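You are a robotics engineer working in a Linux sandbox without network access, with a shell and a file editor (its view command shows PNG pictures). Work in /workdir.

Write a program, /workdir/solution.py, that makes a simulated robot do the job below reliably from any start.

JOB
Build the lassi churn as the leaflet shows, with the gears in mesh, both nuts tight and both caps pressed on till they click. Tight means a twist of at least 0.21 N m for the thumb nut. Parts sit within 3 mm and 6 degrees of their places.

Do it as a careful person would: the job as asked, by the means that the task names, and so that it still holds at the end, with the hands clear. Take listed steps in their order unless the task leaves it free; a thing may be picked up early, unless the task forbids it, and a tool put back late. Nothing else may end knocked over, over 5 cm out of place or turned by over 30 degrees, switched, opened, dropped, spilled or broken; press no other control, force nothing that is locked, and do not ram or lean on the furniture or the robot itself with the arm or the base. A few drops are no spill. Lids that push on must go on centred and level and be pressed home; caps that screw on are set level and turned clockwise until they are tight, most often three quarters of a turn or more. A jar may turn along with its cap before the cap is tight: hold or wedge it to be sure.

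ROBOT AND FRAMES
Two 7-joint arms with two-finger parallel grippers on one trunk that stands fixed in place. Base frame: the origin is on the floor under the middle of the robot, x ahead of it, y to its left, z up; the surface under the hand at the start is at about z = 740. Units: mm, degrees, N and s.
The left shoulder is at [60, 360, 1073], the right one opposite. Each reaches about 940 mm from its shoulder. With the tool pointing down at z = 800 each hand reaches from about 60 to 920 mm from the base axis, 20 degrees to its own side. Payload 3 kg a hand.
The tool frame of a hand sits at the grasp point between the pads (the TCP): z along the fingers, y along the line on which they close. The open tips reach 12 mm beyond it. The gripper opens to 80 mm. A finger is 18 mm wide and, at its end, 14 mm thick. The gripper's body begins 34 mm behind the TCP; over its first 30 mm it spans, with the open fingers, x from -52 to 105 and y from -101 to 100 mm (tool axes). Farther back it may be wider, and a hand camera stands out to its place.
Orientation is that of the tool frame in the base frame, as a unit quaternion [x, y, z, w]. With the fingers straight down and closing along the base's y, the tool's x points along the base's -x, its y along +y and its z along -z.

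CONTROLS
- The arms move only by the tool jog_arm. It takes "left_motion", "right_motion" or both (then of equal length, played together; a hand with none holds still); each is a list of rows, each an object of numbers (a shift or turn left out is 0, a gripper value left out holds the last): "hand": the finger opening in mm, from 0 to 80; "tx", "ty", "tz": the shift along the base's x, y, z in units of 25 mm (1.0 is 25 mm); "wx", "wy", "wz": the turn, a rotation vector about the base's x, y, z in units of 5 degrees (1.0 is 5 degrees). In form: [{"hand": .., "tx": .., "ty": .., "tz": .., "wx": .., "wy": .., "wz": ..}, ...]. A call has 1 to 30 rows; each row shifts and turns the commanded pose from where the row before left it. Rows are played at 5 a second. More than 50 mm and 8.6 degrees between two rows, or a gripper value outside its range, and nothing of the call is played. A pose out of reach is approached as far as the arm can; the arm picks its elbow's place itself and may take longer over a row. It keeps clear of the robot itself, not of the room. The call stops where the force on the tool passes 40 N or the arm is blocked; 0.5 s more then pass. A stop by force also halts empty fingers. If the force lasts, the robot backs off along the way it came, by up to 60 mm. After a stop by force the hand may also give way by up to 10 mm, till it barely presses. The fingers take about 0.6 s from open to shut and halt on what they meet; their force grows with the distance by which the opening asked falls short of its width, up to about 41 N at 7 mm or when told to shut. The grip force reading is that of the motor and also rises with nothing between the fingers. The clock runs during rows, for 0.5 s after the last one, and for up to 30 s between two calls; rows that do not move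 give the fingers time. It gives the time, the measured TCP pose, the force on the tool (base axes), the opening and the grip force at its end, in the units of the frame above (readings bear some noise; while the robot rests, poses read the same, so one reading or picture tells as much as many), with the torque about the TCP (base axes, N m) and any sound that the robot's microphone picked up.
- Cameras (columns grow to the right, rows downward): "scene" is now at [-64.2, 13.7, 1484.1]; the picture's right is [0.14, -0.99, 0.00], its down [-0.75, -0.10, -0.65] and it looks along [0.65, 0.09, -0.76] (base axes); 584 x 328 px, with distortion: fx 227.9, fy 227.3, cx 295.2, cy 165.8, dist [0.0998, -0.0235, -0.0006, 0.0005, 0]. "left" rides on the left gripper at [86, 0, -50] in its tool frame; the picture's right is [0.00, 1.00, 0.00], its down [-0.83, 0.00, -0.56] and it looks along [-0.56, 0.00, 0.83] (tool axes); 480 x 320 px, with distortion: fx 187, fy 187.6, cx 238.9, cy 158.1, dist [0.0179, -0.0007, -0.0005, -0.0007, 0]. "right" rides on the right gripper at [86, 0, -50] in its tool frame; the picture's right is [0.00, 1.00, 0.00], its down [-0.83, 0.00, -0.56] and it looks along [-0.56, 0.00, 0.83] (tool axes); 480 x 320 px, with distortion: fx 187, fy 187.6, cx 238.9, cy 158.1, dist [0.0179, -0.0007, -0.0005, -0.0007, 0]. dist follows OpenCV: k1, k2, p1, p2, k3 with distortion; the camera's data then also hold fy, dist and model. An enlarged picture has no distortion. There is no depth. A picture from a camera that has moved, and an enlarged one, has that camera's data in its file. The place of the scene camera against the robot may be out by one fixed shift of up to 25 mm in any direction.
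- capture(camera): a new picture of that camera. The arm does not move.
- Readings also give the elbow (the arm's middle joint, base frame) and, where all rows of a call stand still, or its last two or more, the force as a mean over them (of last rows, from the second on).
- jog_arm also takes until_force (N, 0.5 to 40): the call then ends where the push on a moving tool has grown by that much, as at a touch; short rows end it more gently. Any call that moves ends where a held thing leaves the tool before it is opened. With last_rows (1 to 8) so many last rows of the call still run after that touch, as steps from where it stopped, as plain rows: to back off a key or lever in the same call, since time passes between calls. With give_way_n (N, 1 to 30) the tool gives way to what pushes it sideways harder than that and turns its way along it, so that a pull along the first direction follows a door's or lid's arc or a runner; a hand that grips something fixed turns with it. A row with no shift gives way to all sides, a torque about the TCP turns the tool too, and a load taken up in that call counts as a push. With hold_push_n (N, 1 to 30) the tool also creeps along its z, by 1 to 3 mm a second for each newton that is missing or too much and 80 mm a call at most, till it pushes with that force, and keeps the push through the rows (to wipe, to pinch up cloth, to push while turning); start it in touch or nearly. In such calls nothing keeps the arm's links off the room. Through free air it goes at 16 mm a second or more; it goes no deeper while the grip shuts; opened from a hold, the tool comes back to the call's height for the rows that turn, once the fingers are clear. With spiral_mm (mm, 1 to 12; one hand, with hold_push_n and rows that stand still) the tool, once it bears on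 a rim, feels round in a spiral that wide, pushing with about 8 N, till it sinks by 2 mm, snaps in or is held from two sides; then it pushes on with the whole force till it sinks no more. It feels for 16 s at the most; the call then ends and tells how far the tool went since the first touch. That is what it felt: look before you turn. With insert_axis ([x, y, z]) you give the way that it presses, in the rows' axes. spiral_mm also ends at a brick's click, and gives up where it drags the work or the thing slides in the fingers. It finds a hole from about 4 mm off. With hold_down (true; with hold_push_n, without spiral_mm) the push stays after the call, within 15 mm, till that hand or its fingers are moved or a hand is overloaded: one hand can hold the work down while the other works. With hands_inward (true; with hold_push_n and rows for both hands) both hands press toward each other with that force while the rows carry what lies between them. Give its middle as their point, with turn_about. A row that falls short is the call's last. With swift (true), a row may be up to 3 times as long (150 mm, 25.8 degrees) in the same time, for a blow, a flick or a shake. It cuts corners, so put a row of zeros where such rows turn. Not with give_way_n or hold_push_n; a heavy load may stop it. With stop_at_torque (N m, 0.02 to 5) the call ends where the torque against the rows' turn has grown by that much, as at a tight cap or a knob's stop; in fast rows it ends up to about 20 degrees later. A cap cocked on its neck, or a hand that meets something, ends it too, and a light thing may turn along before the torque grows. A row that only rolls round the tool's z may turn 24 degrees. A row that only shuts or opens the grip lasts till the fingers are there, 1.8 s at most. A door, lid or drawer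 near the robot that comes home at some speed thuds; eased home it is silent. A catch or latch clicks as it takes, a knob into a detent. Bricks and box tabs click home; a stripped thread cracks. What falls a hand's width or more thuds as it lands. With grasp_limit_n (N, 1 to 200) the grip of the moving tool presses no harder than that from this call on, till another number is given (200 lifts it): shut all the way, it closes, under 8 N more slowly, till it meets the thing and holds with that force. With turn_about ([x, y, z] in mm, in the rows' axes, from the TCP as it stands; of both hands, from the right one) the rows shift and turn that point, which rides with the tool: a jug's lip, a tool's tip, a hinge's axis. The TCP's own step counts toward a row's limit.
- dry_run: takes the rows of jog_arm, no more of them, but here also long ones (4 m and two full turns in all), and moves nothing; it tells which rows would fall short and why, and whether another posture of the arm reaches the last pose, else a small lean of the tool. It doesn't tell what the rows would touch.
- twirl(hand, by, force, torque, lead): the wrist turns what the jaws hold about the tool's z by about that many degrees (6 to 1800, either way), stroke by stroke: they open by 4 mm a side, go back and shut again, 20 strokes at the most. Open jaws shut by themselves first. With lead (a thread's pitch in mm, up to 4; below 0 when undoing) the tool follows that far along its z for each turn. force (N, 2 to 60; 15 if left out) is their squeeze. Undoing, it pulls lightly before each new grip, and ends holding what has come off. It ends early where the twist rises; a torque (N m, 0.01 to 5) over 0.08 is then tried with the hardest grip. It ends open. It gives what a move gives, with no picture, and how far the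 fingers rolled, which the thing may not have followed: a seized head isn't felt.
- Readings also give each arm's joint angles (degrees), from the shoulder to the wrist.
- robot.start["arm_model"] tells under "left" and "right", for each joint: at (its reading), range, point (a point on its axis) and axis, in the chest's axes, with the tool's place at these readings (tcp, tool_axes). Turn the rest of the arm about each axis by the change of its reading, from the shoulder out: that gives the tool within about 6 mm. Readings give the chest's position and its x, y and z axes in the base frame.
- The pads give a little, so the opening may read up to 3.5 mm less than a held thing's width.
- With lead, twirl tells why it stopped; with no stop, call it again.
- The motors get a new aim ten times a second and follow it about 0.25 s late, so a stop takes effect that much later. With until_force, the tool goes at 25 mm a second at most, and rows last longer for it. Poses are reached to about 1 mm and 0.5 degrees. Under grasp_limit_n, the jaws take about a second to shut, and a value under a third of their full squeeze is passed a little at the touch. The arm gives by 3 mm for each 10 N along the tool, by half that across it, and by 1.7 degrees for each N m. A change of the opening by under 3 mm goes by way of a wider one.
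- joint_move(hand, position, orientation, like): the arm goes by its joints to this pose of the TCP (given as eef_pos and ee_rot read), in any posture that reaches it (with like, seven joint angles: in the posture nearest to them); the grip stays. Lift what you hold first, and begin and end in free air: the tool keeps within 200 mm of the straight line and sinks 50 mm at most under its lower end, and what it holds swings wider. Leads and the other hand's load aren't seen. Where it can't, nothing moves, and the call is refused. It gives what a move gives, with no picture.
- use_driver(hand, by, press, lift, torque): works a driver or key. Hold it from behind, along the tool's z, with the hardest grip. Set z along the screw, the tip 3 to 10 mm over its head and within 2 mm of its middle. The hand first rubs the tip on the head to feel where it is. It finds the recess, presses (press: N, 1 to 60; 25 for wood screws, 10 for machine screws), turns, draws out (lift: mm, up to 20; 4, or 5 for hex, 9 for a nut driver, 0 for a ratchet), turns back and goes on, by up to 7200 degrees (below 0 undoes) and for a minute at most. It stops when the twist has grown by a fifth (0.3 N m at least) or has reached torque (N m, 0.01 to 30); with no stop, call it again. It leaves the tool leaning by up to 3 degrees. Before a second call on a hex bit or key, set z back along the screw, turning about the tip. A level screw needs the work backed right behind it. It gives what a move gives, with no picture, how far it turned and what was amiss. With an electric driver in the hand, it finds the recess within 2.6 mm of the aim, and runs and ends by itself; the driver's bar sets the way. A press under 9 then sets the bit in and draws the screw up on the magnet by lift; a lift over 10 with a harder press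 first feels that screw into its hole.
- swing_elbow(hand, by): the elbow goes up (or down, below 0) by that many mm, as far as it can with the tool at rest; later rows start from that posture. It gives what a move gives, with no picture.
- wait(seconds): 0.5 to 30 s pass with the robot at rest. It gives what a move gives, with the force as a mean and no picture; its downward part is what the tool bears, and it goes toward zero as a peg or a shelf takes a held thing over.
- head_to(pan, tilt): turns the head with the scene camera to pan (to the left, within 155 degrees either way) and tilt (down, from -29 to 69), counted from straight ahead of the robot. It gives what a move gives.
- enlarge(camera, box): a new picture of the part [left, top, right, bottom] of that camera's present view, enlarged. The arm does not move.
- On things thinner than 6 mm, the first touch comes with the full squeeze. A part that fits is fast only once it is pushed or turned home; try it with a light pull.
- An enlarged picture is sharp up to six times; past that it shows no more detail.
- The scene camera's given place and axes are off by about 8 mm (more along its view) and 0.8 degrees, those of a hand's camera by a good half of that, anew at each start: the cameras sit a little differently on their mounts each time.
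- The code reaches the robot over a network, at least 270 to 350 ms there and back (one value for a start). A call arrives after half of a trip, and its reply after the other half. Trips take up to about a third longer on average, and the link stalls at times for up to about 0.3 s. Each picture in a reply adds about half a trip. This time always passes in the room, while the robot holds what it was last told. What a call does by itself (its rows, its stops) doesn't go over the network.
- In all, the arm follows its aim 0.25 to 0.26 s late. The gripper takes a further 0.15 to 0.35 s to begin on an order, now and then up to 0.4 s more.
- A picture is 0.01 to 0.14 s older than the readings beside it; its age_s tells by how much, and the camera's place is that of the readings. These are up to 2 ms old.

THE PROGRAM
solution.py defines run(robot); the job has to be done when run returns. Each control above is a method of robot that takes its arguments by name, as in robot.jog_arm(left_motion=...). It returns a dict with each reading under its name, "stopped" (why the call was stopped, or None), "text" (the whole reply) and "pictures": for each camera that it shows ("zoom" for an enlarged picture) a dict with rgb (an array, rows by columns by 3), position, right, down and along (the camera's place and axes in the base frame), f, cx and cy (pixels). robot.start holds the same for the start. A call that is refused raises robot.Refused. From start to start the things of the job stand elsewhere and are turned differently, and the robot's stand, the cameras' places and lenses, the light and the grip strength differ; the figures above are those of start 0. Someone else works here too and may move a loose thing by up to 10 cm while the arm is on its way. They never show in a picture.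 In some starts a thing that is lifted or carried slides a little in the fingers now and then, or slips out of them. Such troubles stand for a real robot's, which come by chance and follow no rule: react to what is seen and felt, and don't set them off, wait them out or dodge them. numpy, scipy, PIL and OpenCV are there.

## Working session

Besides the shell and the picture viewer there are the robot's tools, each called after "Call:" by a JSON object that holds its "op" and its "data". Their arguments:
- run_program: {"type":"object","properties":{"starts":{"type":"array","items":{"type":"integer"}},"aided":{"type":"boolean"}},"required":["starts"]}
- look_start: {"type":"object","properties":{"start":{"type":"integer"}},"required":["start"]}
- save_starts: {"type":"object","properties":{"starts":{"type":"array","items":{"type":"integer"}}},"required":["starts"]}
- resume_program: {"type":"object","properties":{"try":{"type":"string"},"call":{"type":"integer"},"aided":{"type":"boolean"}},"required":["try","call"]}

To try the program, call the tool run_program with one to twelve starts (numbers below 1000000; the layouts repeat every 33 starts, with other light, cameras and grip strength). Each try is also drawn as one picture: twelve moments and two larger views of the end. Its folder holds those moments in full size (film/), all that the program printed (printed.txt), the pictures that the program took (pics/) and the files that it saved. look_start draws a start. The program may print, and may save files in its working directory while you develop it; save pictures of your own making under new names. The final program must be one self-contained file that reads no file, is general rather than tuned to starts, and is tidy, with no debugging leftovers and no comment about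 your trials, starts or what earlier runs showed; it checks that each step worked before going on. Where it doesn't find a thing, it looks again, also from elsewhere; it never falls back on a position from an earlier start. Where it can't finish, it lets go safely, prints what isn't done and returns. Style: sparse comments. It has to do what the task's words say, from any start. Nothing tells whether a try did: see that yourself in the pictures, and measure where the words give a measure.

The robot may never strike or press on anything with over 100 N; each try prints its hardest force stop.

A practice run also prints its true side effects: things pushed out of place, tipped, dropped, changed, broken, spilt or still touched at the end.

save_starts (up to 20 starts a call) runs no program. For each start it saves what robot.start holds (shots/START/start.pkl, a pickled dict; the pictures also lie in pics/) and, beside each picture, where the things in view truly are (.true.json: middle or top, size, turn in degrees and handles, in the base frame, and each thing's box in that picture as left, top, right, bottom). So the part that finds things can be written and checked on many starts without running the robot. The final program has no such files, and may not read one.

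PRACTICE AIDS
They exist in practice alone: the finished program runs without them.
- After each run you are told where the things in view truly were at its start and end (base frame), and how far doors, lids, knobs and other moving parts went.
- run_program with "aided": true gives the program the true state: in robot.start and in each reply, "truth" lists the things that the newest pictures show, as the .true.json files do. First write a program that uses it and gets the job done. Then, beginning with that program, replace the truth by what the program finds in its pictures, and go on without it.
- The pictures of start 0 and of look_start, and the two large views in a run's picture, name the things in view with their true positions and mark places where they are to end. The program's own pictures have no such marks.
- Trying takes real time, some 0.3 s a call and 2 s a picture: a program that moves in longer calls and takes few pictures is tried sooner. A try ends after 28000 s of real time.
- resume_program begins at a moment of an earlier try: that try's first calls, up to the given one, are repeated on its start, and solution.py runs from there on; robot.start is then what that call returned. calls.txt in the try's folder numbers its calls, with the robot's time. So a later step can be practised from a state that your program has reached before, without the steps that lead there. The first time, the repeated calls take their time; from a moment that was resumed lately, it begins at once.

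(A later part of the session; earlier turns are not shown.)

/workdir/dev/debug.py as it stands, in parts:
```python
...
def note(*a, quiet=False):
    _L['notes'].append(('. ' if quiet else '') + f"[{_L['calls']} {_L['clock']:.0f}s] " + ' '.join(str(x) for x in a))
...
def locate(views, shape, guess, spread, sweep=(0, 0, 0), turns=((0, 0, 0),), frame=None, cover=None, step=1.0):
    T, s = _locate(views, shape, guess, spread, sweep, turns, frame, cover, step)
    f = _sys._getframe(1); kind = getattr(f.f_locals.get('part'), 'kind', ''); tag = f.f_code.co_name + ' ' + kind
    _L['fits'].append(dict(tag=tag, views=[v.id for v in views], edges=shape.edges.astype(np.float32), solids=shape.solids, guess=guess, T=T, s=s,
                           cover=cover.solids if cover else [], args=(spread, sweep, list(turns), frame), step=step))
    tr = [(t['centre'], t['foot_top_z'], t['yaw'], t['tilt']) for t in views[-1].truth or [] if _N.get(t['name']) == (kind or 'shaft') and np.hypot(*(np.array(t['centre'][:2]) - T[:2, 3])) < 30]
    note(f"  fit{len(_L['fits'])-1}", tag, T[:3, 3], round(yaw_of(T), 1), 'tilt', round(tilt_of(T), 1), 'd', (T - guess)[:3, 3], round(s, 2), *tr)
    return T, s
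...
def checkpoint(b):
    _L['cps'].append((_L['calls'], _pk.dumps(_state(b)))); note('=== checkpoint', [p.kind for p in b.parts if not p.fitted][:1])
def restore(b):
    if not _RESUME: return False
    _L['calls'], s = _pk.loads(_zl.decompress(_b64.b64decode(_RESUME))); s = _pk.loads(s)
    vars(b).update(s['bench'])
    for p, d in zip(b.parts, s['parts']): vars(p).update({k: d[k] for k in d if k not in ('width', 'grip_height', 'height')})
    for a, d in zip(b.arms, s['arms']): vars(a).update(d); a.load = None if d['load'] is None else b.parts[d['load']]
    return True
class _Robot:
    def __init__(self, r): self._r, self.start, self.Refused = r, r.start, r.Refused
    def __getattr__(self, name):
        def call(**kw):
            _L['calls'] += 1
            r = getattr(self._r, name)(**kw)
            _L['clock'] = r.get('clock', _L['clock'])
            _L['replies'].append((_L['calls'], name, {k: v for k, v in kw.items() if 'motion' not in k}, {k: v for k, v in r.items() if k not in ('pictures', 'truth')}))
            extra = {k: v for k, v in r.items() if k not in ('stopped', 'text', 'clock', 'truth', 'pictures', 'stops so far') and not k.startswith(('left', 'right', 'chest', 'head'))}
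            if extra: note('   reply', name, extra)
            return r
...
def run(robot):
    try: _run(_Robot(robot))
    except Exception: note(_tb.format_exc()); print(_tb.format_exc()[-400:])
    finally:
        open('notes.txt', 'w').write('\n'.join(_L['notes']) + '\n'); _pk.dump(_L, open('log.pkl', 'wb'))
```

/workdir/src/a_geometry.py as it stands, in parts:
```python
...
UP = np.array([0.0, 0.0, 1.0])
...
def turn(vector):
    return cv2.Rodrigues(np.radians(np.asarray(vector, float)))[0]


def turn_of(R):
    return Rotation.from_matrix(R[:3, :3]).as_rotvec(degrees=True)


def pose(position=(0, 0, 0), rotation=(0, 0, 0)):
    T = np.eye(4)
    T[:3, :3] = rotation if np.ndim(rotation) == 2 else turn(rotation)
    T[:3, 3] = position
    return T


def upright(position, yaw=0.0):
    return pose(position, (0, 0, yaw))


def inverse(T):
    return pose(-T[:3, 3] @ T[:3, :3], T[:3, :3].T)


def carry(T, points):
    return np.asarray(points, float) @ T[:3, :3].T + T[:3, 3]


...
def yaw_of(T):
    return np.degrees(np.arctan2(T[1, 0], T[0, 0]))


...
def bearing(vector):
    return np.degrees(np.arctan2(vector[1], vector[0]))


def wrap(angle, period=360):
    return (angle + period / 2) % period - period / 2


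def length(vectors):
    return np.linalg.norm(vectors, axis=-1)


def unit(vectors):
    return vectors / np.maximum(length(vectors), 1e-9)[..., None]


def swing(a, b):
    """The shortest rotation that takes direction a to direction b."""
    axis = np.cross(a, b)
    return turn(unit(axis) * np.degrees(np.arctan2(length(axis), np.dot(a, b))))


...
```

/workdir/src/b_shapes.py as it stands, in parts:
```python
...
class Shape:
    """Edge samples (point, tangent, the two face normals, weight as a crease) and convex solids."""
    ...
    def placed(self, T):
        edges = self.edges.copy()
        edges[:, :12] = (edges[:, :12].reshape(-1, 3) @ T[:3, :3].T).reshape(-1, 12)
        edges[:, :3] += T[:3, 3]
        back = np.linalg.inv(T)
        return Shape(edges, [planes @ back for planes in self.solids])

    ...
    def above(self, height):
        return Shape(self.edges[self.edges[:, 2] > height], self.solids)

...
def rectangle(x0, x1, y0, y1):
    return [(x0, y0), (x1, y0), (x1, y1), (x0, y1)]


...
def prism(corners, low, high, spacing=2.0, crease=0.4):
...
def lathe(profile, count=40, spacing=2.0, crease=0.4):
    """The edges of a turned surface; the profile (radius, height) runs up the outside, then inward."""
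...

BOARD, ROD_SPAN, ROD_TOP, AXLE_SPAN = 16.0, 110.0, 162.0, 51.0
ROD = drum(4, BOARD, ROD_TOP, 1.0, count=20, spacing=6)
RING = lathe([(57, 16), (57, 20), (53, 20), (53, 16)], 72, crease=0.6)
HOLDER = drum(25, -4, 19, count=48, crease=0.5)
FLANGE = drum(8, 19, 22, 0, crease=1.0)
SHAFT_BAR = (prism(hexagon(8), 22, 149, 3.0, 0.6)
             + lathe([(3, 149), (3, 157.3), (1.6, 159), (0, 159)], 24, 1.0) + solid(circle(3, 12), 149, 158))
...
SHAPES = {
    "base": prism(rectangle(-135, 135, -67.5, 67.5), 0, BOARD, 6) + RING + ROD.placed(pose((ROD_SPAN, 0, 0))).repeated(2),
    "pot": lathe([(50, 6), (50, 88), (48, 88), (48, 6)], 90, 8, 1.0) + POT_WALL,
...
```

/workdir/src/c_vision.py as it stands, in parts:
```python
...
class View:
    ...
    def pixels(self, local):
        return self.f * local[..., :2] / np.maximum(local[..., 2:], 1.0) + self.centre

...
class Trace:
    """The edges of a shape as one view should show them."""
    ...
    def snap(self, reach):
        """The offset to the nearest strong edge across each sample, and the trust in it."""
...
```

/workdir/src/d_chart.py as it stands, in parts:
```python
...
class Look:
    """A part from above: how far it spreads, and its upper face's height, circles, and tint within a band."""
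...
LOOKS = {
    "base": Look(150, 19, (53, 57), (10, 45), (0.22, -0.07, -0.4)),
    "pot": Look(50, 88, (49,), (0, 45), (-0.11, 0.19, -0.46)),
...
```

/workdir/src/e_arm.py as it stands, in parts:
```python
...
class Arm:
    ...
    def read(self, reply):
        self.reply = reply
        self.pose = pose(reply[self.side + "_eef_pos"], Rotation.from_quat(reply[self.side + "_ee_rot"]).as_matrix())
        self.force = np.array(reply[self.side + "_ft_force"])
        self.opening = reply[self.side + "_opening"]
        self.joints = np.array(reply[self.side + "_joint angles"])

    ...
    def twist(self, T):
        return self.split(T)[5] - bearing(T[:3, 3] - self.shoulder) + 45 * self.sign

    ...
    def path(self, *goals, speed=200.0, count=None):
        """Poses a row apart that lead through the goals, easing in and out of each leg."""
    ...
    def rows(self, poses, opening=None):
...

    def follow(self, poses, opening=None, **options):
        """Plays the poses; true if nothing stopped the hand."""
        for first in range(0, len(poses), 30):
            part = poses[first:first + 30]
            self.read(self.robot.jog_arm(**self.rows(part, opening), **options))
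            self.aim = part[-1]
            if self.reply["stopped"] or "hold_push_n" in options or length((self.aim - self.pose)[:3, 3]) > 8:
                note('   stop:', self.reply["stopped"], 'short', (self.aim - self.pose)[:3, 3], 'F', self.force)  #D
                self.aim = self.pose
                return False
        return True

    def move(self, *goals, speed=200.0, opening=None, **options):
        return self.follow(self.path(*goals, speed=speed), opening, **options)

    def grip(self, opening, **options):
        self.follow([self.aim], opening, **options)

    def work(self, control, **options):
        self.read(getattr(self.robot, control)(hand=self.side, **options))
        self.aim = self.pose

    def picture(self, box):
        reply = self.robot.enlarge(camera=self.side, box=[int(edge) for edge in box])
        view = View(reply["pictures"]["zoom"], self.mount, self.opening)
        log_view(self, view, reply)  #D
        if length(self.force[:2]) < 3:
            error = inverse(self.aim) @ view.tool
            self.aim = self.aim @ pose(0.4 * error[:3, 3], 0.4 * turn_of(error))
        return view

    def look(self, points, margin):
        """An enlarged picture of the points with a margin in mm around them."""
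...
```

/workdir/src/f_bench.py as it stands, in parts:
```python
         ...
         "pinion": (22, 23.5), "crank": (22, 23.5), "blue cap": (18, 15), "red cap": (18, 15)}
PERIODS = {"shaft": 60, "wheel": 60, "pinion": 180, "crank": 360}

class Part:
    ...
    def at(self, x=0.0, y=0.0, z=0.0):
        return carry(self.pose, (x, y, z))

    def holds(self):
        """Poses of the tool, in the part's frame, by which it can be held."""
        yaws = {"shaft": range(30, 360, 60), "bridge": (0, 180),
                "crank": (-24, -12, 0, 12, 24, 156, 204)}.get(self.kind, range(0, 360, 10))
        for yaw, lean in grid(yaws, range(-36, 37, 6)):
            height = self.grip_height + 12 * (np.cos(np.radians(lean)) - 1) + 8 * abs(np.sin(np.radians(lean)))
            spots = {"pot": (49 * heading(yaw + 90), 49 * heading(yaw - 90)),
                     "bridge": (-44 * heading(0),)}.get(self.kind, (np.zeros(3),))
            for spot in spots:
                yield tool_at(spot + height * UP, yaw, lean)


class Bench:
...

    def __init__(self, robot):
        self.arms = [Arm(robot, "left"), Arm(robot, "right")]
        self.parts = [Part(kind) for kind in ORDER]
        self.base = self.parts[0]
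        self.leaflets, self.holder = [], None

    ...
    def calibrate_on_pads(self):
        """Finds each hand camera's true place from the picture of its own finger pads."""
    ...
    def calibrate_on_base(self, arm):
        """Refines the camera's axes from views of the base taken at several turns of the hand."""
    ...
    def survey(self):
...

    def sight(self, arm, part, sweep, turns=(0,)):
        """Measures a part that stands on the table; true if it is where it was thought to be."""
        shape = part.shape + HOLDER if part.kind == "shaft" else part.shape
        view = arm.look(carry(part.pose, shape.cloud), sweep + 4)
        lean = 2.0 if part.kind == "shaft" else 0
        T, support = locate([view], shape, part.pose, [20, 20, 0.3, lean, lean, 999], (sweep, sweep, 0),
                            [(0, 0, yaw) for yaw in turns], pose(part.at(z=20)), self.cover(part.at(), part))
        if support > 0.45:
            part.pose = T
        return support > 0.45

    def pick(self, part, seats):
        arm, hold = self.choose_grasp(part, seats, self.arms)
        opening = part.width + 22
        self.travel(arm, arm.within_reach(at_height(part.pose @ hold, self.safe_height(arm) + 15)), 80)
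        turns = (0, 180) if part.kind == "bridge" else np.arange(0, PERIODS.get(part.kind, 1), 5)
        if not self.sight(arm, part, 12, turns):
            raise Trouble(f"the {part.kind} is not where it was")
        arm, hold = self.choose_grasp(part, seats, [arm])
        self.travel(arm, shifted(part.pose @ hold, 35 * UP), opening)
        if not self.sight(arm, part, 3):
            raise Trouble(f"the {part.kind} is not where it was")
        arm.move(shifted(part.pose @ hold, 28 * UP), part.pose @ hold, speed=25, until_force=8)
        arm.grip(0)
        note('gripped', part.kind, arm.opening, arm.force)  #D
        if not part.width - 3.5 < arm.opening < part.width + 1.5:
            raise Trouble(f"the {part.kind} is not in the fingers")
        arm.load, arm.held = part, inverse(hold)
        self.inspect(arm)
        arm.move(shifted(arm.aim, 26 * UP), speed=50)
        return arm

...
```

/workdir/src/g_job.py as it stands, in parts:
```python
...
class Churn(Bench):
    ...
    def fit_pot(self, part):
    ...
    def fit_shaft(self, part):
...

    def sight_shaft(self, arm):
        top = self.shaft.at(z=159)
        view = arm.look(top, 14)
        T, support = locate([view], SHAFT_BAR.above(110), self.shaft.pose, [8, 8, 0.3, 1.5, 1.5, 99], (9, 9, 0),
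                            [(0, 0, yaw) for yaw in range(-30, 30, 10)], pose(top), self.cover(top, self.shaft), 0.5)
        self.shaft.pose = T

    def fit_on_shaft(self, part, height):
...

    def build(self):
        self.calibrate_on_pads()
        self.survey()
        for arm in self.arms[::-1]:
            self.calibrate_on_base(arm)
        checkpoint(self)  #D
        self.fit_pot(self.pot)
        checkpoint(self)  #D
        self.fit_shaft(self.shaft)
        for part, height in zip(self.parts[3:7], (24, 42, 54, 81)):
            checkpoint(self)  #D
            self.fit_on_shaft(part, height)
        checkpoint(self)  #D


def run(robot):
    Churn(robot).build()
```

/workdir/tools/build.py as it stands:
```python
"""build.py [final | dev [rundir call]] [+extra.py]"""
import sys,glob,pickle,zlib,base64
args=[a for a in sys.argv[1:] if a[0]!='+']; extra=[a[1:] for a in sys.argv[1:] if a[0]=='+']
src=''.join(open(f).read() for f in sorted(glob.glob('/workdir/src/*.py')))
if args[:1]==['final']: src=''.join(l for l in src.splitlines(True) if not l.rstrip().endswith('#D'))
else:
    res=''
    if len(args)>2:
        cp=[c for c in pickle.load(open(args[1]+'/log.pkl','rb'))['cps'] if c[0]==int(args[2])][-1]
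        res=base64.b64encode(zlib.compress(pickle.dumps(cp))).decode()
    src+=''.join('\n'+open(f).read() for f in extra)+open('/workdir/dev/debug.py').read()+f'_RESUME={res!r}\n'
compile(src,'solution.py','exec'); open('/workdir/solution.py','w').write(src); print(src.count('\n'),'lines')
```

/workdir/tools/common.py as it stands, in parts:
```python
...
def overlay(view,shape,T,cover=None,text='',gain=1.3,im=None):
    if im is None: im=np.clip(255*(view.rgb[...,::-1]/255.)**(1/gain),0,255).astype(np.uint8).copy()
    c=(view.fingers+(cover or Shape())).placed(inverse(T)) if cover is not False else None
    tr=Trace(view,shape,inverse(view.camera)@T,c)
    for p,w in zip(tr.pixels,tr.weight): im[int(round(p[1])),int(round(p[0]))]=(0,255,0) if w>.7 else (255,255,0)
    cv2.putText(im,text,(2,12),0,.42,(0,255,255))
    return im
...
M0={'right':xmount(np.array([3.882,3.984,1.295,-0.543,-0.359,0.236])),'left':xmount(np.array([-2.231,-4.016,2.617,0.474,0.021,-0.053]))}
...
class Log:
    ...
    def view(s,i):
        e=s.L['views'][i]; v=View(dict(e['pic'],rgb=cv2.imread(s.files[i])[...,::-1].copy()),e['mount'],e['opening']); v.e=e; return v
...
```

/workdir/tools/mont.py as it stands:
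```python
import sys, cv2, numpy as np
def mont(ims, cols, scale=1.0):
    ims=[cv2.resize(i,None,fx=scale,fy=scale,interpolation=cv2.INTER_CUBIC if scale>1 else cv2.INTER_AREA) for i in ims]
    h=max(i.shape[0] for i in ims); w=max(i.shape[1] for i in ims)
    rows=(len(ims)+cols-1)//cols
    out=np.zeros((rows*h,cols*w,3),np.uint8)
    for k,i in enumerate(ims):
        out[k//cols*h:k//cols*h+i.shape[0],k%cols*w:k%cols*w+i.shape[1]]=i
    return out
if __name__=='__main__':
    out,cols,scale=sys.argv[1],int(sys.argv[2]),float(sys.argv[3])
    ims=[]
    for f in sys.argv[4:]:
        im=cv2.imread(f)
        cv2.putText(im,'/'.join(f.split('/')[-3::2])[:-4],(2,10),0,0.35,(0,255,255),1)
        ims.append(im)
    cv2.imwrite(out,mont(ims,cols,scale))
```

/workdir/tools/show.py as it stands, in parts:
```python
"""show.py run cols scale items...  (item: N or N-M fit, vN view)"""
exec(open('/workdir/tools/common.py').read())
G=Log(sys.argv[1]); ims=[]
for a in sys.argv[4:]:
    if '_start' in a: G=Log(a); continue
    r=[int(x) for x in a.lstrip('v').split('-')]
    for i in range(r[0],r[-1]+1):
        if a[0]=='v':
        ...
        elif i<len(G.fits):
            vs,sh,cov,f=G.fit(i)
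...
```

```bash
cd /workdir && head -60 runs/010_start0/notes.txt | cut -c1-220; python3 tools/show.py 010_start0 4 1 3-12
```

```text
[2 3s]    reply enlarge {'3.23 times; it has an f, cx and cy of its own': ''}
[3 3s]    reply enlarge {'3.24 times; it has an f, cx and cy of its own': ''}
[3 3s]   fit0 calibrate_on_pads  [-2.2  2.2 -5. ] 0.0 tilt 0.1 d [-2.2  2.2 -5. ] 0.92
[4 3s]    reply enlarge {'3.23 times; it has an f, cx and cy of its own': ''}
[5 3s]    reply enlarge {'3.24 times; it has an f, cx and cy of its own': ''}
[5 3s]   fit1 calibrate_on_pads  [ 4.6 -2.8  2.2] -0.1 tilt 0.1 d [ 4.6 -2.8  2.2] 0.91
[7 8s]    reply enlarge {'1.62 times; it has an f, cx and cy of its own': ''}
[8 8s]    reply enlarge {'1.62 times; it has an f, cx and cy of its own': ''}
[10 12s]    reply enlarge {'1.62 times; it has an f, cx and cy of its own': ''}
[11 12s]    reply enlarge {'1.62 times; it has an f, cx and cy of its own': ''}
[13 15s]    reply enlarge {'1.62 times; it has an f, cx and cy of its own': ''}
[14 15s]    reply enlarge {'1.62 times; it has an f, cx and cy of its own': ''}
[16 19s]    reply enlarge {'1.62 times; it has an f, cx and cy of its own': ''}
[17 19s]    reply enlarge {'1.62 times; it has an f, cx and cy of its own': ''}
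[19 22s]    reply enlarge {'1.62 times; it has an f, cx and cy of its own': ''}
[20 22s]    reply enlarge {'1.62 times; it has an f, cx and cy of its own': ''}
[22 26s]    reply enlarge {'1.62 times; it has an f, cx and cy of its own': ''}
[23 26s]    reply enlarge {'1.62 times; it has an f, cx and cy of its own': ''}
. [24 30s] survey base [436.5  22.  740. ] 9 0.8
. [24 30s] survey pot [754.5 400.  740. ] 0 0.93
. [24 30s] survey lid [373.5 266.5 740. ] 0 0.88
. [24 30s] survey crank [ 754.5 -191.   740. ] 0 0.63
. [24 30s] survey red cap [ 667.5 -303.5  740. ] 0 0.76
. [24 30s] survey wheel [372. 445. 740.] 0 0.63
. [24 30s] survey wheel [552. 172. 740.] 0 0.42
. [24 30s] survey pinion [ 547.5 -359.   740. ] 0 0.76
. [24 30s] survey bridge [717.   80.5 740. ] 82 0.38
. [24 30s] survey pillar [ 729.  -285.5  740. ] 0 0.78
. [24 30s] survey pillar [789.  -24.5 740. ] 0 0.45
. [24 30s] survey nut [ 423.  -171.5  740. ] 0 0.85
. [24 30s] survey nut [472.5 185.5 740. ] 0 0.63
. [24 30s] survey bush [ 625.5 -213.5  740. ] 0 0.86
. [24 30s] survey spacer [555.  413.5 740. ] 0 0.84
. [24 30s] survey blue cap [ 544.5 -191.   740. ] 0 0.87
. [24 30s] survey collar [ 492. -155.  740.] 0 0.7
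. [24 30s] survey shaft [787.5 266.5 744. ] 0 0.35
. [25 42s]    at right [422.9  28.2 975.    0.    0.  -24.6] joints [ -3.    6.9  50.6 128.3  -7.6  47.6  76.8]
[26 42s]    reply enlarge {'3.30 times; it has an f, cx and cy of its own': ''}
. [27 46s]    at right [428.    9.7 975.    0.    0.   55.4] joints [-14.3   5.5  59.9 130.4  -6.4  47.1  -5.7]
[28 46s]    reply enlarge {'3.30 times; it has an f, cx and cy of its own': ''}
. [29 50s]    at right [447.2  11.5 975.    0.    0.  135.4] joints [-23.3  14.   68.6 126.7 -17.5  49.5 -79. ]
[30 50s]    reply enlarge {'3.30 times; it has an f, cx and cy of its own': ''}
[30 50s]   fit2 calibrate_on_base  [434.8  21.1 739.9] 7.9 tilt 0.0 d [-1.7 -0.9 -0.1] 0.54
[30 50s] cal right [ 2.9  4.9  0.9 -0.1  0.   0.1] [ 3.3  4.9  0.9 -0.1 -0.2  0.2  0.2 -0.   0.1] 0.7 [435.   21.1 740. ]
. [31 57s]    at right [ 330.1 -559.9 1083.     0.     0.   -20. ] joints [-68.7 -45.   28.3 152.3  20.8  70.3 -35.5]
. [32 61s]    at left [421.8  14.1 975.    0.    0.   27.9] joints [ 31.7  -1.1  11.9 135.    0.5  46.   71.2]
[33 61s]    reply enlarge {'3.28 times; it has an f, cx and cy of its own': ''}
. [34 65s]    at left [425.8  32.9 975.    0.    0.  -52.1] joints [ 31.5  -2.4  10.3 136.9   0.5  45.4 -10.6]
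[35 65s]    reply enlarge {'3.28 times; it has an f, cx and cy of its own': ''}
. [36 70s]    at left [ 445.1   32.2  975.     0.     0.  -132.1] joints [ 31.    0.1   9.4 133.7  -0.1  46.4 -91.6]
[37 70s]    reply enlarge {'3.28 times; it has an f, cx and cy of its own': ''}
[37 70s]   fit3 calibrate_on_base  [437.3  19.1 739.9] 7.4 tilt 0.0 d [ 2.3 -2.  -0.1] 0.51
[37 70s] cal left [-2.1 -4.5  2.9  0.1 -0.1 -0.1] [-2.1 -4.3  2.8  0.2 -0.1 -0.1  0.3  0.4 -0.9] 0.67 [437.6  19.5 739.1]
[37 70s] === checkpoint ['base']
[37 70s] grasp pot left [800.5 416.8 816.    0.    0.  -70. ] 0.8
. [38 76s]    at left [800.5 416.8 957.    0.    0.  -70. ] joints [  5.4  42.5 -14.2  73.6  10.7  65.1 -79.4]
[39 76s]    reply enlarge {'2.50 times; it has an f, cx and cy of its own': ''}
[39 76s]   fit4 sight pot [754.4 400.5 740.3] -77.4 tilt 0.0 d [-0.1  0.5  0.3] 0.96 ([754.0, 401.0, 784.0], [740.0, 828.0], -63.0, 0)
[39 76s] grasp pot left [799.7 419.4 816.3   0.    0.  -67.4] 0.5
. [40 80s]    at left [799.7 419.4 851.3   0.    0.  -67.4] joints [  4.6  50.1 -12.6  76.3  11.6  54.8 -77.9]
```

View /workdir/view/a.png

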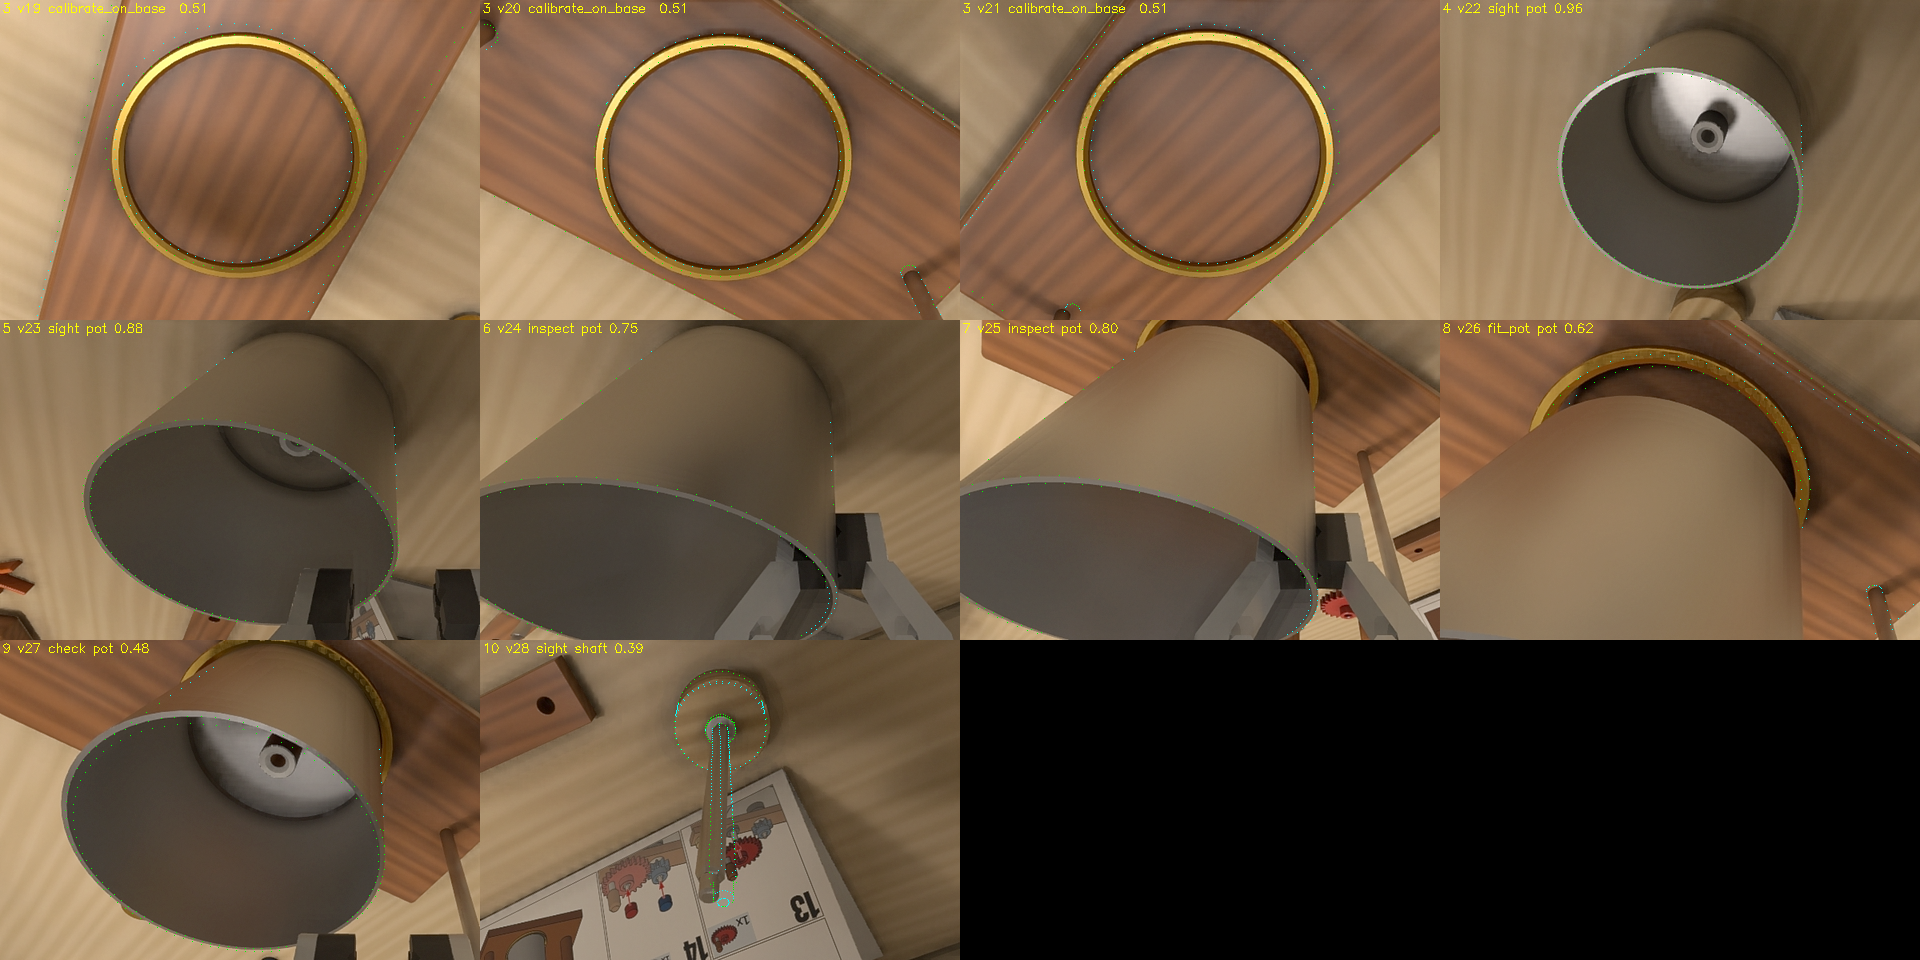

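```bash
cd /workdir && sed -i "s/if extra: note/if extra and name != 'enlarge': note/" dev/debug.py && cat >> tools/common.py <<'EOF'
def dimfit(fn,m,groups,reaches=(4,3,2,1.2,.8,.5,.4),msig=5):
    """groups: (views,T,spread,cover); fits shape dims m and the poses"""
    m0=m=np.array(m,float); X=np.zeros((len(groups),6)); n=len(m)
    for reach in reaches:
        sh=fn(m); dP=[(fn(m+.01*np.eye(n)[k]).edges[:,:3]-sh.edges[:,:3])/.01 for k in range(n)]
        from scipy.spatial import cKDTree; tree=cKDTree(sh.edges[:,:3])
        sig=np.concatenate([np.zeros(n)+msig]+[np.maximum(g[2],1e-4) for g in groups]); N=np.diag(sig**-2.); b=-np.r_[m-m0,X.ravel()]/sig**2; sup=[]
        for gi,(views,T0,spread,cover) in enumerate(groups):
            P=lambda x:pose(T0[:3,3]+x[:3],turn(x[3:])@T0[:3,:3])
            for v in views:
                C=inverse(v.camera); T=C@P(X[gi]); tr=Trace(v,sh,T,(v.fingers+(cover or Shape())).placed(inverse(P(X[gi]))))
                if len(tr.points)<8: continue
                idx=tree.query(tr.points)[1]; w=max(reach*tr.scale,2+reach); off,tru=tr.snap(w)
                J=[v.pixels(carry(T,tr.points+.01*d[idx])) for d in dP]+[v.pixels(carry(C@P(X[gi]+.01*e),tr.points)) for e in np.eye(6)]
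                J=((np.array(J)-tr.pixels)*tr.normals).sum(-1).T/.01; W=.15*tr.weight*tru/(1+(2.5*off/w)**2); ii=np.r_[0:n,n+6*gi:n+6*gi+6]
                N[np.ix_(ii,ii)]+=J.T*W@J; b[ii]+=J.T*W@off; sup.append(tr.weight@(tru*(abs(off)<.7*w))/tr.weight.sum())
        d=np.linalg.solve(N,b); m=m+d[:n]; X+=d[n:].reshape(-1,6)
    print('m',m,'+-',np.sqrt(np.diag(np.linalg.inv(N)))[:n],'support',np.round(np.mean(sup),2),np.round(np.min(sup),2)); return m,X
EOF
cat > tools/t10.py <<'EOF'
exec(open('/workdir/tools/common.py').read())
G=Log('010_start0')
def V(i):
    v=G.view(i); v.camera=v.tool@M0[v.e['side']]; return v
gs=[([V(i) for i in r],upright((436,22,740),7),[3,3,.3,0,0,2],None) for r in((16,17,18),(19,20,21))]
fn=lambda m:lathe([(m[0],m[2]),(m[0],m[3]),(m[1],m[3]),(m[1],m[2])],72,spacing=50,crease=.6)+prism(rectangle(-135,135,-m[4],m[4]),0,m[5],6.3)
m,X=dimfit(fn,[56,52,22,26,67.5,21],gs); print(X)
ims=[cv2.resize(overlay(v,fn(m),upright(g[1][:3,3]+x[:3],7+x[5])),None,fx=2,fy=2) for g,x in zip(gs,X) for v in g[0][:1]]
cv2.imwrite('view/a.png',mont(ims,2,1))
EOF
python3 tools/t10.py; grep -v "reply enl" runs/010_start0/notes.txt | tail -n +43 | head -22 | cut -c1-200
```

```text
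m [55.64 52.73 22.   27.53 67.25 19.02] +- [0.07 0.07 5.   0.28 0.11 0.39] support 0.97 0.94
[[-1.   -0.94  0.16 -0.    0.   -0.39]
 [ 0.26 -0.28 -0.15 -0.    0.   -0.36]]
[47 93s]   fit7 inspect pot [437.9  21.1 794.3] -60.1 tilt 0.6 d [0.8 0.7 0.2] 0.8 ([437.0, 22.0, 838.0], [793.0, 883.0], -63.0, 1)
[47 93s] held pot [ 0.   0.5 -0.6] [-0.4 -0.2  0.3] 0.8 3.2
[48 93s]   fit8 fit_pot pot [439.6  17.6 739.2] 7.0 tilt 0.0 d [ 2.  -1.9  0.1] 0.62 ([437.0, 22.0, 838.0], [794.0, 883.0], -63.0, 1)
[50 98s]    reply jog_arm {'stopped in row 11 (left hand)': "the force on the tool changed by as much as was asked; the commanded pose now lies on the row's line, as far along as the tool got"}
[50 98s]    stop: stopped in row 11 (left hand): the force on the tool changed by as much as was asked; the commanded pose now lies on the row's line, as far along as the tool got short [  1.    0.2 -
[50 98s] lowered pot [-1.  -0.2 18.3] [ 1.  -0.6 -2.3] [0.06, -0.07, 0.01]
[53 101s]   fit9 check pot [436.8  19.5 761.2] -60.6 tilt 0.7 d [-2.8  1.9  6. ] 0.48 ([435.0, 22.0, 806.0], [762.0, 850.0], -64.0, 0)
[53 101s] === checkpoint ['base']
[53 101s] grasp shaft left [787.5 266.5 884.    0.    0.  -30. ] 0.3
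. [54 106s]    at left [787.5 266.5 957.    0.    0.  -30. ] joints [ 18.4  40.8 -15.4  76.7  11.1  64.1 -28.2]
[55 106s]   fit10 sight shaft [787.8 266.6 744. ] 5.3 tilt 0.1 d [0.3 0.1 0. ] 0.39 ([785.0, 266.0, 824.0], [744.0, 904.0], -101.0, 2)
[55 106s] Traceback (most recent call last):
  File "solution.py", line 1076, in run
    try: _run(_Robot(robot))
         ~~~~^^^^^^^^^^^^^^^
  File "solution.py", line 1027, in run
    Churn(robot).build()
    ~~~~~~~~~~~~~~~~~~^^
  File "solution.py", line 1019, in build
    self.fit_shaft(self.shaft)
    ~~~~~~~~~~~~~~^^^^^^^^^^^^
  File "solution.py", line 976, in fit_shaft
```

View /workdir/view/a.png

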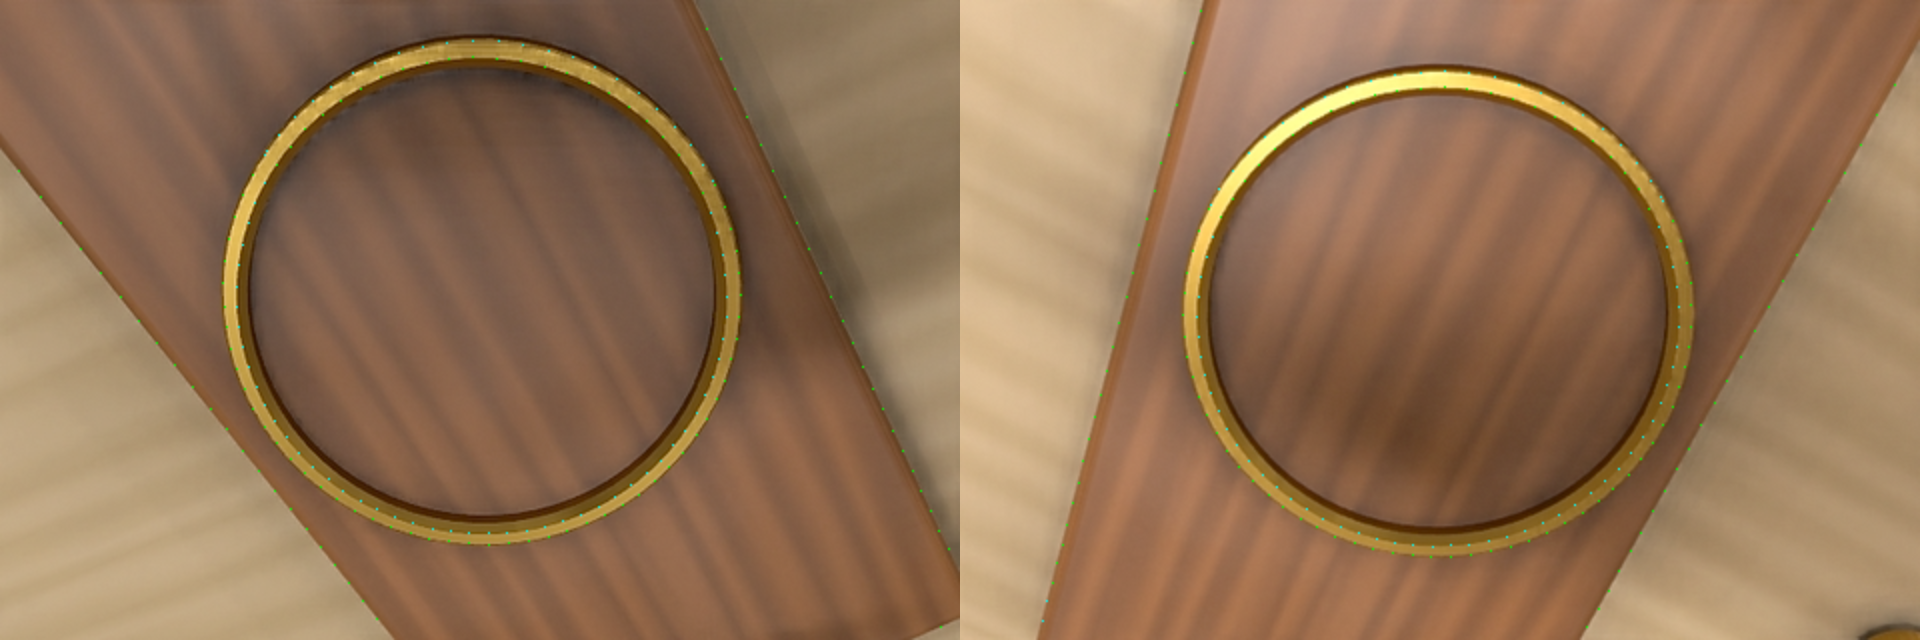

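```bash
cd /workdir && cat > tools/ed.py <<'EOF'
import glob
def rep(a,b,n=1):
    fs=[f for f in sorted(glob.glob('/workdir/src/*.py')) if a in open(f).read()]
    assert len(fs)==1,(len(fs),a)
    s=open(fs[0]).read(); assert s.count(a)==n or n==0,(s.count(a),a); open(fs[0],'w').write(s.replace(a,b))
def redef(name,new):
    """replace the def (function or method) of that name"""
    import re
    hits=[(f,m) for f in sorted(glob.glob('/workdir/src/*.py')) for m in re.finditer(r'^( *)def '+name+r'\(',open(f).read(),re.M)]
    assert len(hits)==1,(name,len(hits))
    f,m=hits[0]; s=open(f).read(); ind=len(m.group(1))
    e=re.compile(r'\n+(?= {0,%d}\S)|\n*\Z'%ind).search(s,m.end())
    new=new.strip('\n')
    open(f,'w').write(s[:m.start()]+new+s[e.start():] if new else s[:m.start()].rstrip('\n')+s[e.start():])
EOF
python3 - <<'EOF'
import sys; sys.path.insert(0,'tools'); from ed import *
rep('AXLE_SPAN = 16.0,','AXLE_SPAN = 22.0,')
rep('RING = lathe([(57, 16), (57, 20), (53, 20), (53, 16)], 72, crease=0.6)','RING = lathe([(55.65, BOARD), (55.65, 27.6), (52.73, 27.6), (50.7, 24.5)], 90, 9, 0.8)')
rep('prism(rectangle(-135, 135, -67.5, 67.5), 0, BOARD, 6)','prism(rectangle(-134.8, 134.8, -67.3, 67.3), 0, 19.5, 6, 0.1)')
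rep('Look(150, 19, (53, 57)','Look(150, 27, (52.7, 55.6)')
redef('follow','''
    def follow(self, poses, opening=None, **options):
        """Plays the poses; true if nothing stopped the hand."""
        for first in range(0, len(poses), 30):
            part = poses[first:first + 30]
            self.read(self.robot.jog_arm(**self.rows(part, opening), **options))
            if "on the row's line" in (self.reply["stopped"] or ""):
                way = np.concatenate([np.linspace(a, b, 30) for a, b in zip([self.aim] + part, part)])
                reached = way[length((way - self.pose)[:, :3, 3]).argmin()]
                self.aim = pose(reached[:3, 3], turn_of(reached))
            elif self.reply["stopped"] or "hold_push_n" in options or length((part[-1] - self.pose)[:3, 3]) > 15:
                note('   stop:', self.reply["stopped"], 'short', (part[-1] - self.pose)[:3, 3], 'F', self.force)  #D
                self.aim = self.pose
            else:
                self.aim = part[-1]
                continue
            return False
        return True
''')
rep('''    def picture(self, box):''','''    def unwind(self):
        """Brings the elbow back over the line from shoulder to hand once it has wandered off."""
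        if max(abs(self.joints[[2, 4]])) > 35:
            aim = self.aim
            like = self.joints * [0, 1, 0, 1, 0, 1, 0]
            like[0] = -self.sign * bearing(aim[:3, 3] - self.shoulder)
            like[6] = self.sign * self.twist(aim) - 45
            note('unwind', self.side, self.joints)  #D
            self.work("joint_move", position=aim[:3, 3].tolist(), like=like.tolist(),
                      orientation=Rotation.from_matrix(aim[:3, :3]).as_quat().tolist())
            note('unwound', self.joints, (self.pose - aim)[:3, 3])  #D

    def picture(self, box):''')
rep('''        turns = (0, 180) if part.kind''','''        arm.unwind()
        turns = (0, 180) if part.kind''')
rep('PERIODS = {"shaft": 60, ','PERIODS = {')
rep('''{"shaft": range(30, 360, 60), "bridge": (0, 180),
                "crank"''','''{"bridge": (0, 180), "crank"''')
redef('sight_shaft','')
redef('sight','''
    def sight(self, arm, part, sweep, turns=(0,)):
        """Measures a part that stands on the table; true if it is where it was thought to be."""
        shape, guess = (FLANGE + HOLDER, self.holder) if part is self.shaft else (part.shape, part.pose)
        view = arm.look(carry(guess, shape.cloud), sweep + 4)
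        T, support = locate([view], shape, guess, [20, 20, 0.3, 0, 0, 999 * (part.kind in KEYED)], (sweep, sweep, 0),
                            [(0, 0, yaw) for yaw in turns], cover=self.cover(part.at(), part))
        if support > 0.45:
            part.pose = T
            if part is self.shaft:
                self.holder = T
                self.sight_shaft(arm)
        return support > 0.45

    def sight_shaft(self, arm):
        """Measures where the top of the standing shaft leans to and how its flats are turned."""
        pivot = self.shaft.at(z=10)
        top, guess = pivot + 149 * UP, upright(pivot - 10 * UP, yaw_of(self.shaft.pose))
        view = arm.look([top, top - 20 * UP], 13)
        T, support = locate([view], SHAFT_BAR.above(120), guess, [8, 8, 0.3, 1.5, 1.5, 99], (8, 8, 0),
                            [(0, 0, yaw) for yaw in range(-30, 30, 10)], pose(top), self.cover(top, self.shaft), 0.5)
        lean = swing(UP, unit(carry(T, 159 * UP) - pivot))
        self.shaft.pose = pose(pivot, lean) @ upright(-10 * UP, yaw_of(T))
''')
rep('PERIODS = {"wheel": 60, "pinion": 180, "crank": 360}','KEYED = {"wheel": range(0, 60, 5), "pinion": range(0, 180, 4), "crank": range(0, 360, 5), "bridge": (0, 180)}')
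rep('''        turns = (0, 180) if part.kind == "bridge" else np.arange(0, PERIODS.get(part.kind, 1), 5)
        if not self.sight(arm, part, 12, turns):''','''        if not self.sight(arm, part, 12, KEYED.get(part.kind, (0,))):''')
rep('self.base = self.parts[0]','self.base, self.pot, self.shaft = self.parts[:3]')
rep('''    def __init__(self, robot):
        super().__init__(robot)
        self.pot, self.shaft = self.parts[1:3]

''','')
rep('''        arm.load, arm.held = part, inverse(hold)
''','''        arm.load, arm.held = part, inverse(hold)
        if part is self.shaft:
            arm.held = arm.held @ upright((0, 0, 0), wrap(yaw_of(hold) + 30, 60))
''')
redef('build','''
    def build(self):
        if not restore(self):  #D
            self.prepare()
        checkpoint(self)  #D
        for part, height in zip(self.parts[1:7], (0, 0, 24, 42, 54, 81)):
            if not part.fitted:
                if part is self.pot:
                    self.fit_pot(part)
                elif part is self.shaft:
                    self.fit_shaft(part)
                else:
                    self.fit_on_shaft(part, height)
                checkpoint(self)  #D

    def prepare(self):
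        self.calibrate_on_pads()
        self.survey()
        for arm in self.arms[::-1]:
            self.calibrate_on_base(arm)
        self.base.fitted = True
''')
EOF
sed -i "s/('left', 'right', 'chest', 'head')/('left', 'right', 'chest', 'head', 'stopped in row')/" dev/debug.py; python3 tools/build.py dev
```

```text
1107 lines
```

Call:
{"op": "run_program", "data": {"starts": [0], "aided": true}}

```text
start 0: the program ran to its end; ended at 113 s after 58 calls; force stops 0; side effects: none; picture: runs/011_start0/film.png
truly, at the start (base frame, mm): churn base middle [436.0, 22.0, 821.0], turned 7.0 degrees; churn pot middle [754.0, 401.0, 784.0], turned -63.0 degrees; churn shaft middle [785.0, 266.0, 824.0], turned -101.0 degrees; paddle wheel middle [371.0, 447.0, 749.0], turned 69.0 degrees; paddle wheel middle [550.0, 173.0, 749.0], turned -84.0 degrees; paddle spacer middle [552.0, 414.0, 746.0], turned 113.0 degrees; pot lid middle [371.0, 267.0, 751.0], turned 172.0 degrees; pillar middle [791.0, -24.0, 796.0], turned 110.0 degrees; pillar middle [733.0, -286.0, 796.0], turned -31.0 degrees; bridge middle [719.0, 81.0, 765.0], turned 84.0 degrees; shaft bush middle [630.0, -214.0, 749.0], turned 44.0 degrees; axle collar middle [497.0, -156.0, 744.0], turned -178.0 degrees; small gear middle [552.0, -359.0, 750.0], turned 180.0 degrees; crank gear middle [760.0, -191.0, 767.0], turned 74.0 degrees; thumb nut middle [426.0, -172.0, 747.0], turned 89.0 degrees; thumb nut middle [470.0, 187.0, 747.0], turned -128.0 degrees
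truly, at the end (base frame, mm): churn base middle [436.0, 22.0, 821.0], turned 7.0 degrees; churn pot middle [437.0, 22.0, 806.0], turned -43.0 degrees; churn shaft middle [785.0, 266.0, 824.0], turned -101.0 degrees; paddle wheel middle [371.0, 447.0, 749.0], turned 69.0 degrees; paddle wheel middle [550.0, 173.0, 749.0], turned -84.0 degrees; paddle spacer middle [552.0, 414.0, 746.0], turned 113.0 degrees; pot lid middle [371.0, 267.0, 751.0], turned 172.0 degrees; pillar middle [791.0, -24.0, 796.0], turned 110.0 degrees; pillar middle [733.0, -286.0, 796.0], turned -31.0 degrees; bridge middle [719.0, 81.0, 765.0], turned 84.0 degrees; shaft bush middle [630.0, -214.0, 749.0], turned 44.0 degrees; axle collar middle [497.0, -156.0, 744.0], turned -178.0 degrees; small gear middle [552.0, -359.0, 750.0], turned 180.0 degrees; crank gear middle [760.0, -191.0, 767.0], turned 74.0 degrees; thumb nut middle [426.0, -172.0, 747.0], turned 89.0 degrees; thumb nut middle [470.0, 187.0, 747.0], turned -128.0 degrees
olution.py", line 1054, in run
    Churn(robot).build()
    ~~~~~~~~~~~~~~~~~~^^
  File "solution.py", line 1040, in build
    self.fit_shaft(part)
    ~~~~~~~~~~~~~~^^^^^^
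  File "solution.py", line 1003, in fit_shaft
    arm = self.pick(part, seats)
  File "solution.py", line 933, in pick
    raise Trouble(f"the {part.kind} is not where it was")
<run_path>.Trouble: the shaft is not where it was
```

```bash
cd /workdir && cat > tools/n <<'EOF'
#!/bin/bash
# n run [from-call] [lines]
grep -v '^\. ' /workdir/runs/$1/notes.txt | awk -v f=${2:-0} '{c=substr($1,2)+0} /^\[/{on=(c>=f)} on' | grep -v '^  ' | head -${3:-200} | sed 's/  */ /g; s/\.0,/,/g; s/\.0\]/]/g' | cut -c1-170
EOF
chmod +x tools/n; sed -i 's/print(_tb.format_exc()\[-400:\])/print(_tb.format_exc()[-100:])/' dev/debug.py; tools/n 011_start0 30; python3 tools/show.py 011_start0 4 1 7-12
```

```text
[30 51s] fit2 calibrate_on_base [433.9 20.2 738.7] 6.8 tilt 0.0 d [-1.1 -1.8 -1.3] 0.63
[30 51s] cal right [ 2.9 4.9 0.9 -0.1 0. 0.1] [ 3.5 4.3 1.2 -0.5 -0.3 0.2 1. 0.9 1.4] 0.96 [434.9 21.2 740.1]
[37 71s] fit3 calibrate_on_base [436. 21.2 741.5] 6.7 tilt 0.0 d [1. 0. 1.3] 0.73
[37 71s] cal left [-2.1 -4.5 2.9 0.1 -0.1 -0.1] [-2.4 -3.9 2.6 0.5 0. -0.1 0.3 0.5 -1.5] 0.96 [436.2 21.7 740. ]
[37 71s] === checkpoint ['pot']
[37 71s] grasp pot left [800.5 416.8 816. 0. 0. -70. ] 0.8
[39 77s] fit4 sight pot [754.5 401. 740.2] 0.0 tilt 0.0 d [-0. 1. 0.2] 0.96 ([754, 401, 784], [740, 828], -63, 0)
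[39 77s] grasp pot left [800.5 417.8 816.2 0. 0. -70. ] 0.5
[41 81s] fit5 sight pot [754.6 400.9 740.2] 0.0 tilt 0.0 d [ 0.1 -0.1 -0. ] 0.86 ([754, 401, 784], [740, 828], -63, 0)
[43 86s] gripped pot 3.0 [ 0.5 -0.7 -0.5]
[44 86s] fit6 inspect pot [755.1 401.2 740. ] -0.5 tilt 0.2 d [0.4 0.5 0.3] 0.82 ([755, 402, 784], [740, 828], -64, 0)
[44 86s] held pot [ 0.1 0.6 -0.2] [ 0.1 -0.1 0.4] 0.82 3.0
[47 93s] fit7 inspect pot [435.4 22.2 801.3] 19.7 tilt 0.2 d [ 0.2 0.6 -0.3] 0.89 ([435, 23, 845], [801, 890], -44, 0)
[47 93s] held pot [0.1 0.1 0. ] [-0.3 0.1 0.1] 0.89 3.0
[48 93s] fit8 fit_pot pot [436.3 21.6 739.9] 6.5 tilt 0.0 d [ 0. -0.1 -0.1] 0.77 ([435, 23, 845], [801, 890], -44, 0)
[50 100s] lowered pot [-0.3 0.5 5.3] [ 0.2 0. -2.9] [0.08, -0.06, -0.01]
[53 103s] fit9 check pot [436.9 21.7 762.1] 19.5 tilt 0.3 d [0.6 0. 0.2] 0.85 ([437, 22, 806], [762, 850], -43, 0)
[53 103s] === checkpoint ['shaft']
[53 103s] grasp shaft left [787.5 266.5 884. 0. 0. -20. ] 0.3
[55 108s] fit10 sight shaft [787. 267.3 744.1] 0.0 tilt 0.0 d [-0.5 0.8 0.1] 0.49 ([785, 266, 824], [744, 904], -101, 2)
[56 108s] fit11 sight_shaft [785. 268.9 744.1] 19.2 tilt 1.8 d [-2. 1.6 0.1] 0.71 ([785, 266, 824], [744, 904], -101, 2)
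[56 108s] grasp shaft left [784.8 264.4 884. 1.3 -0.9 -20.8] 1.3
[58 112s] fit12 sight shaft [787.4 267.3 744.1] 0.0 tilt 0.0 d [ 0.4 -0.1 0.1] 0.41 ([785, 266, 824], [744, 904], -101, 2)
[58 112s] Traceback (most recent call last):
<run_path>.Trouble: the shaft is not where it was
```

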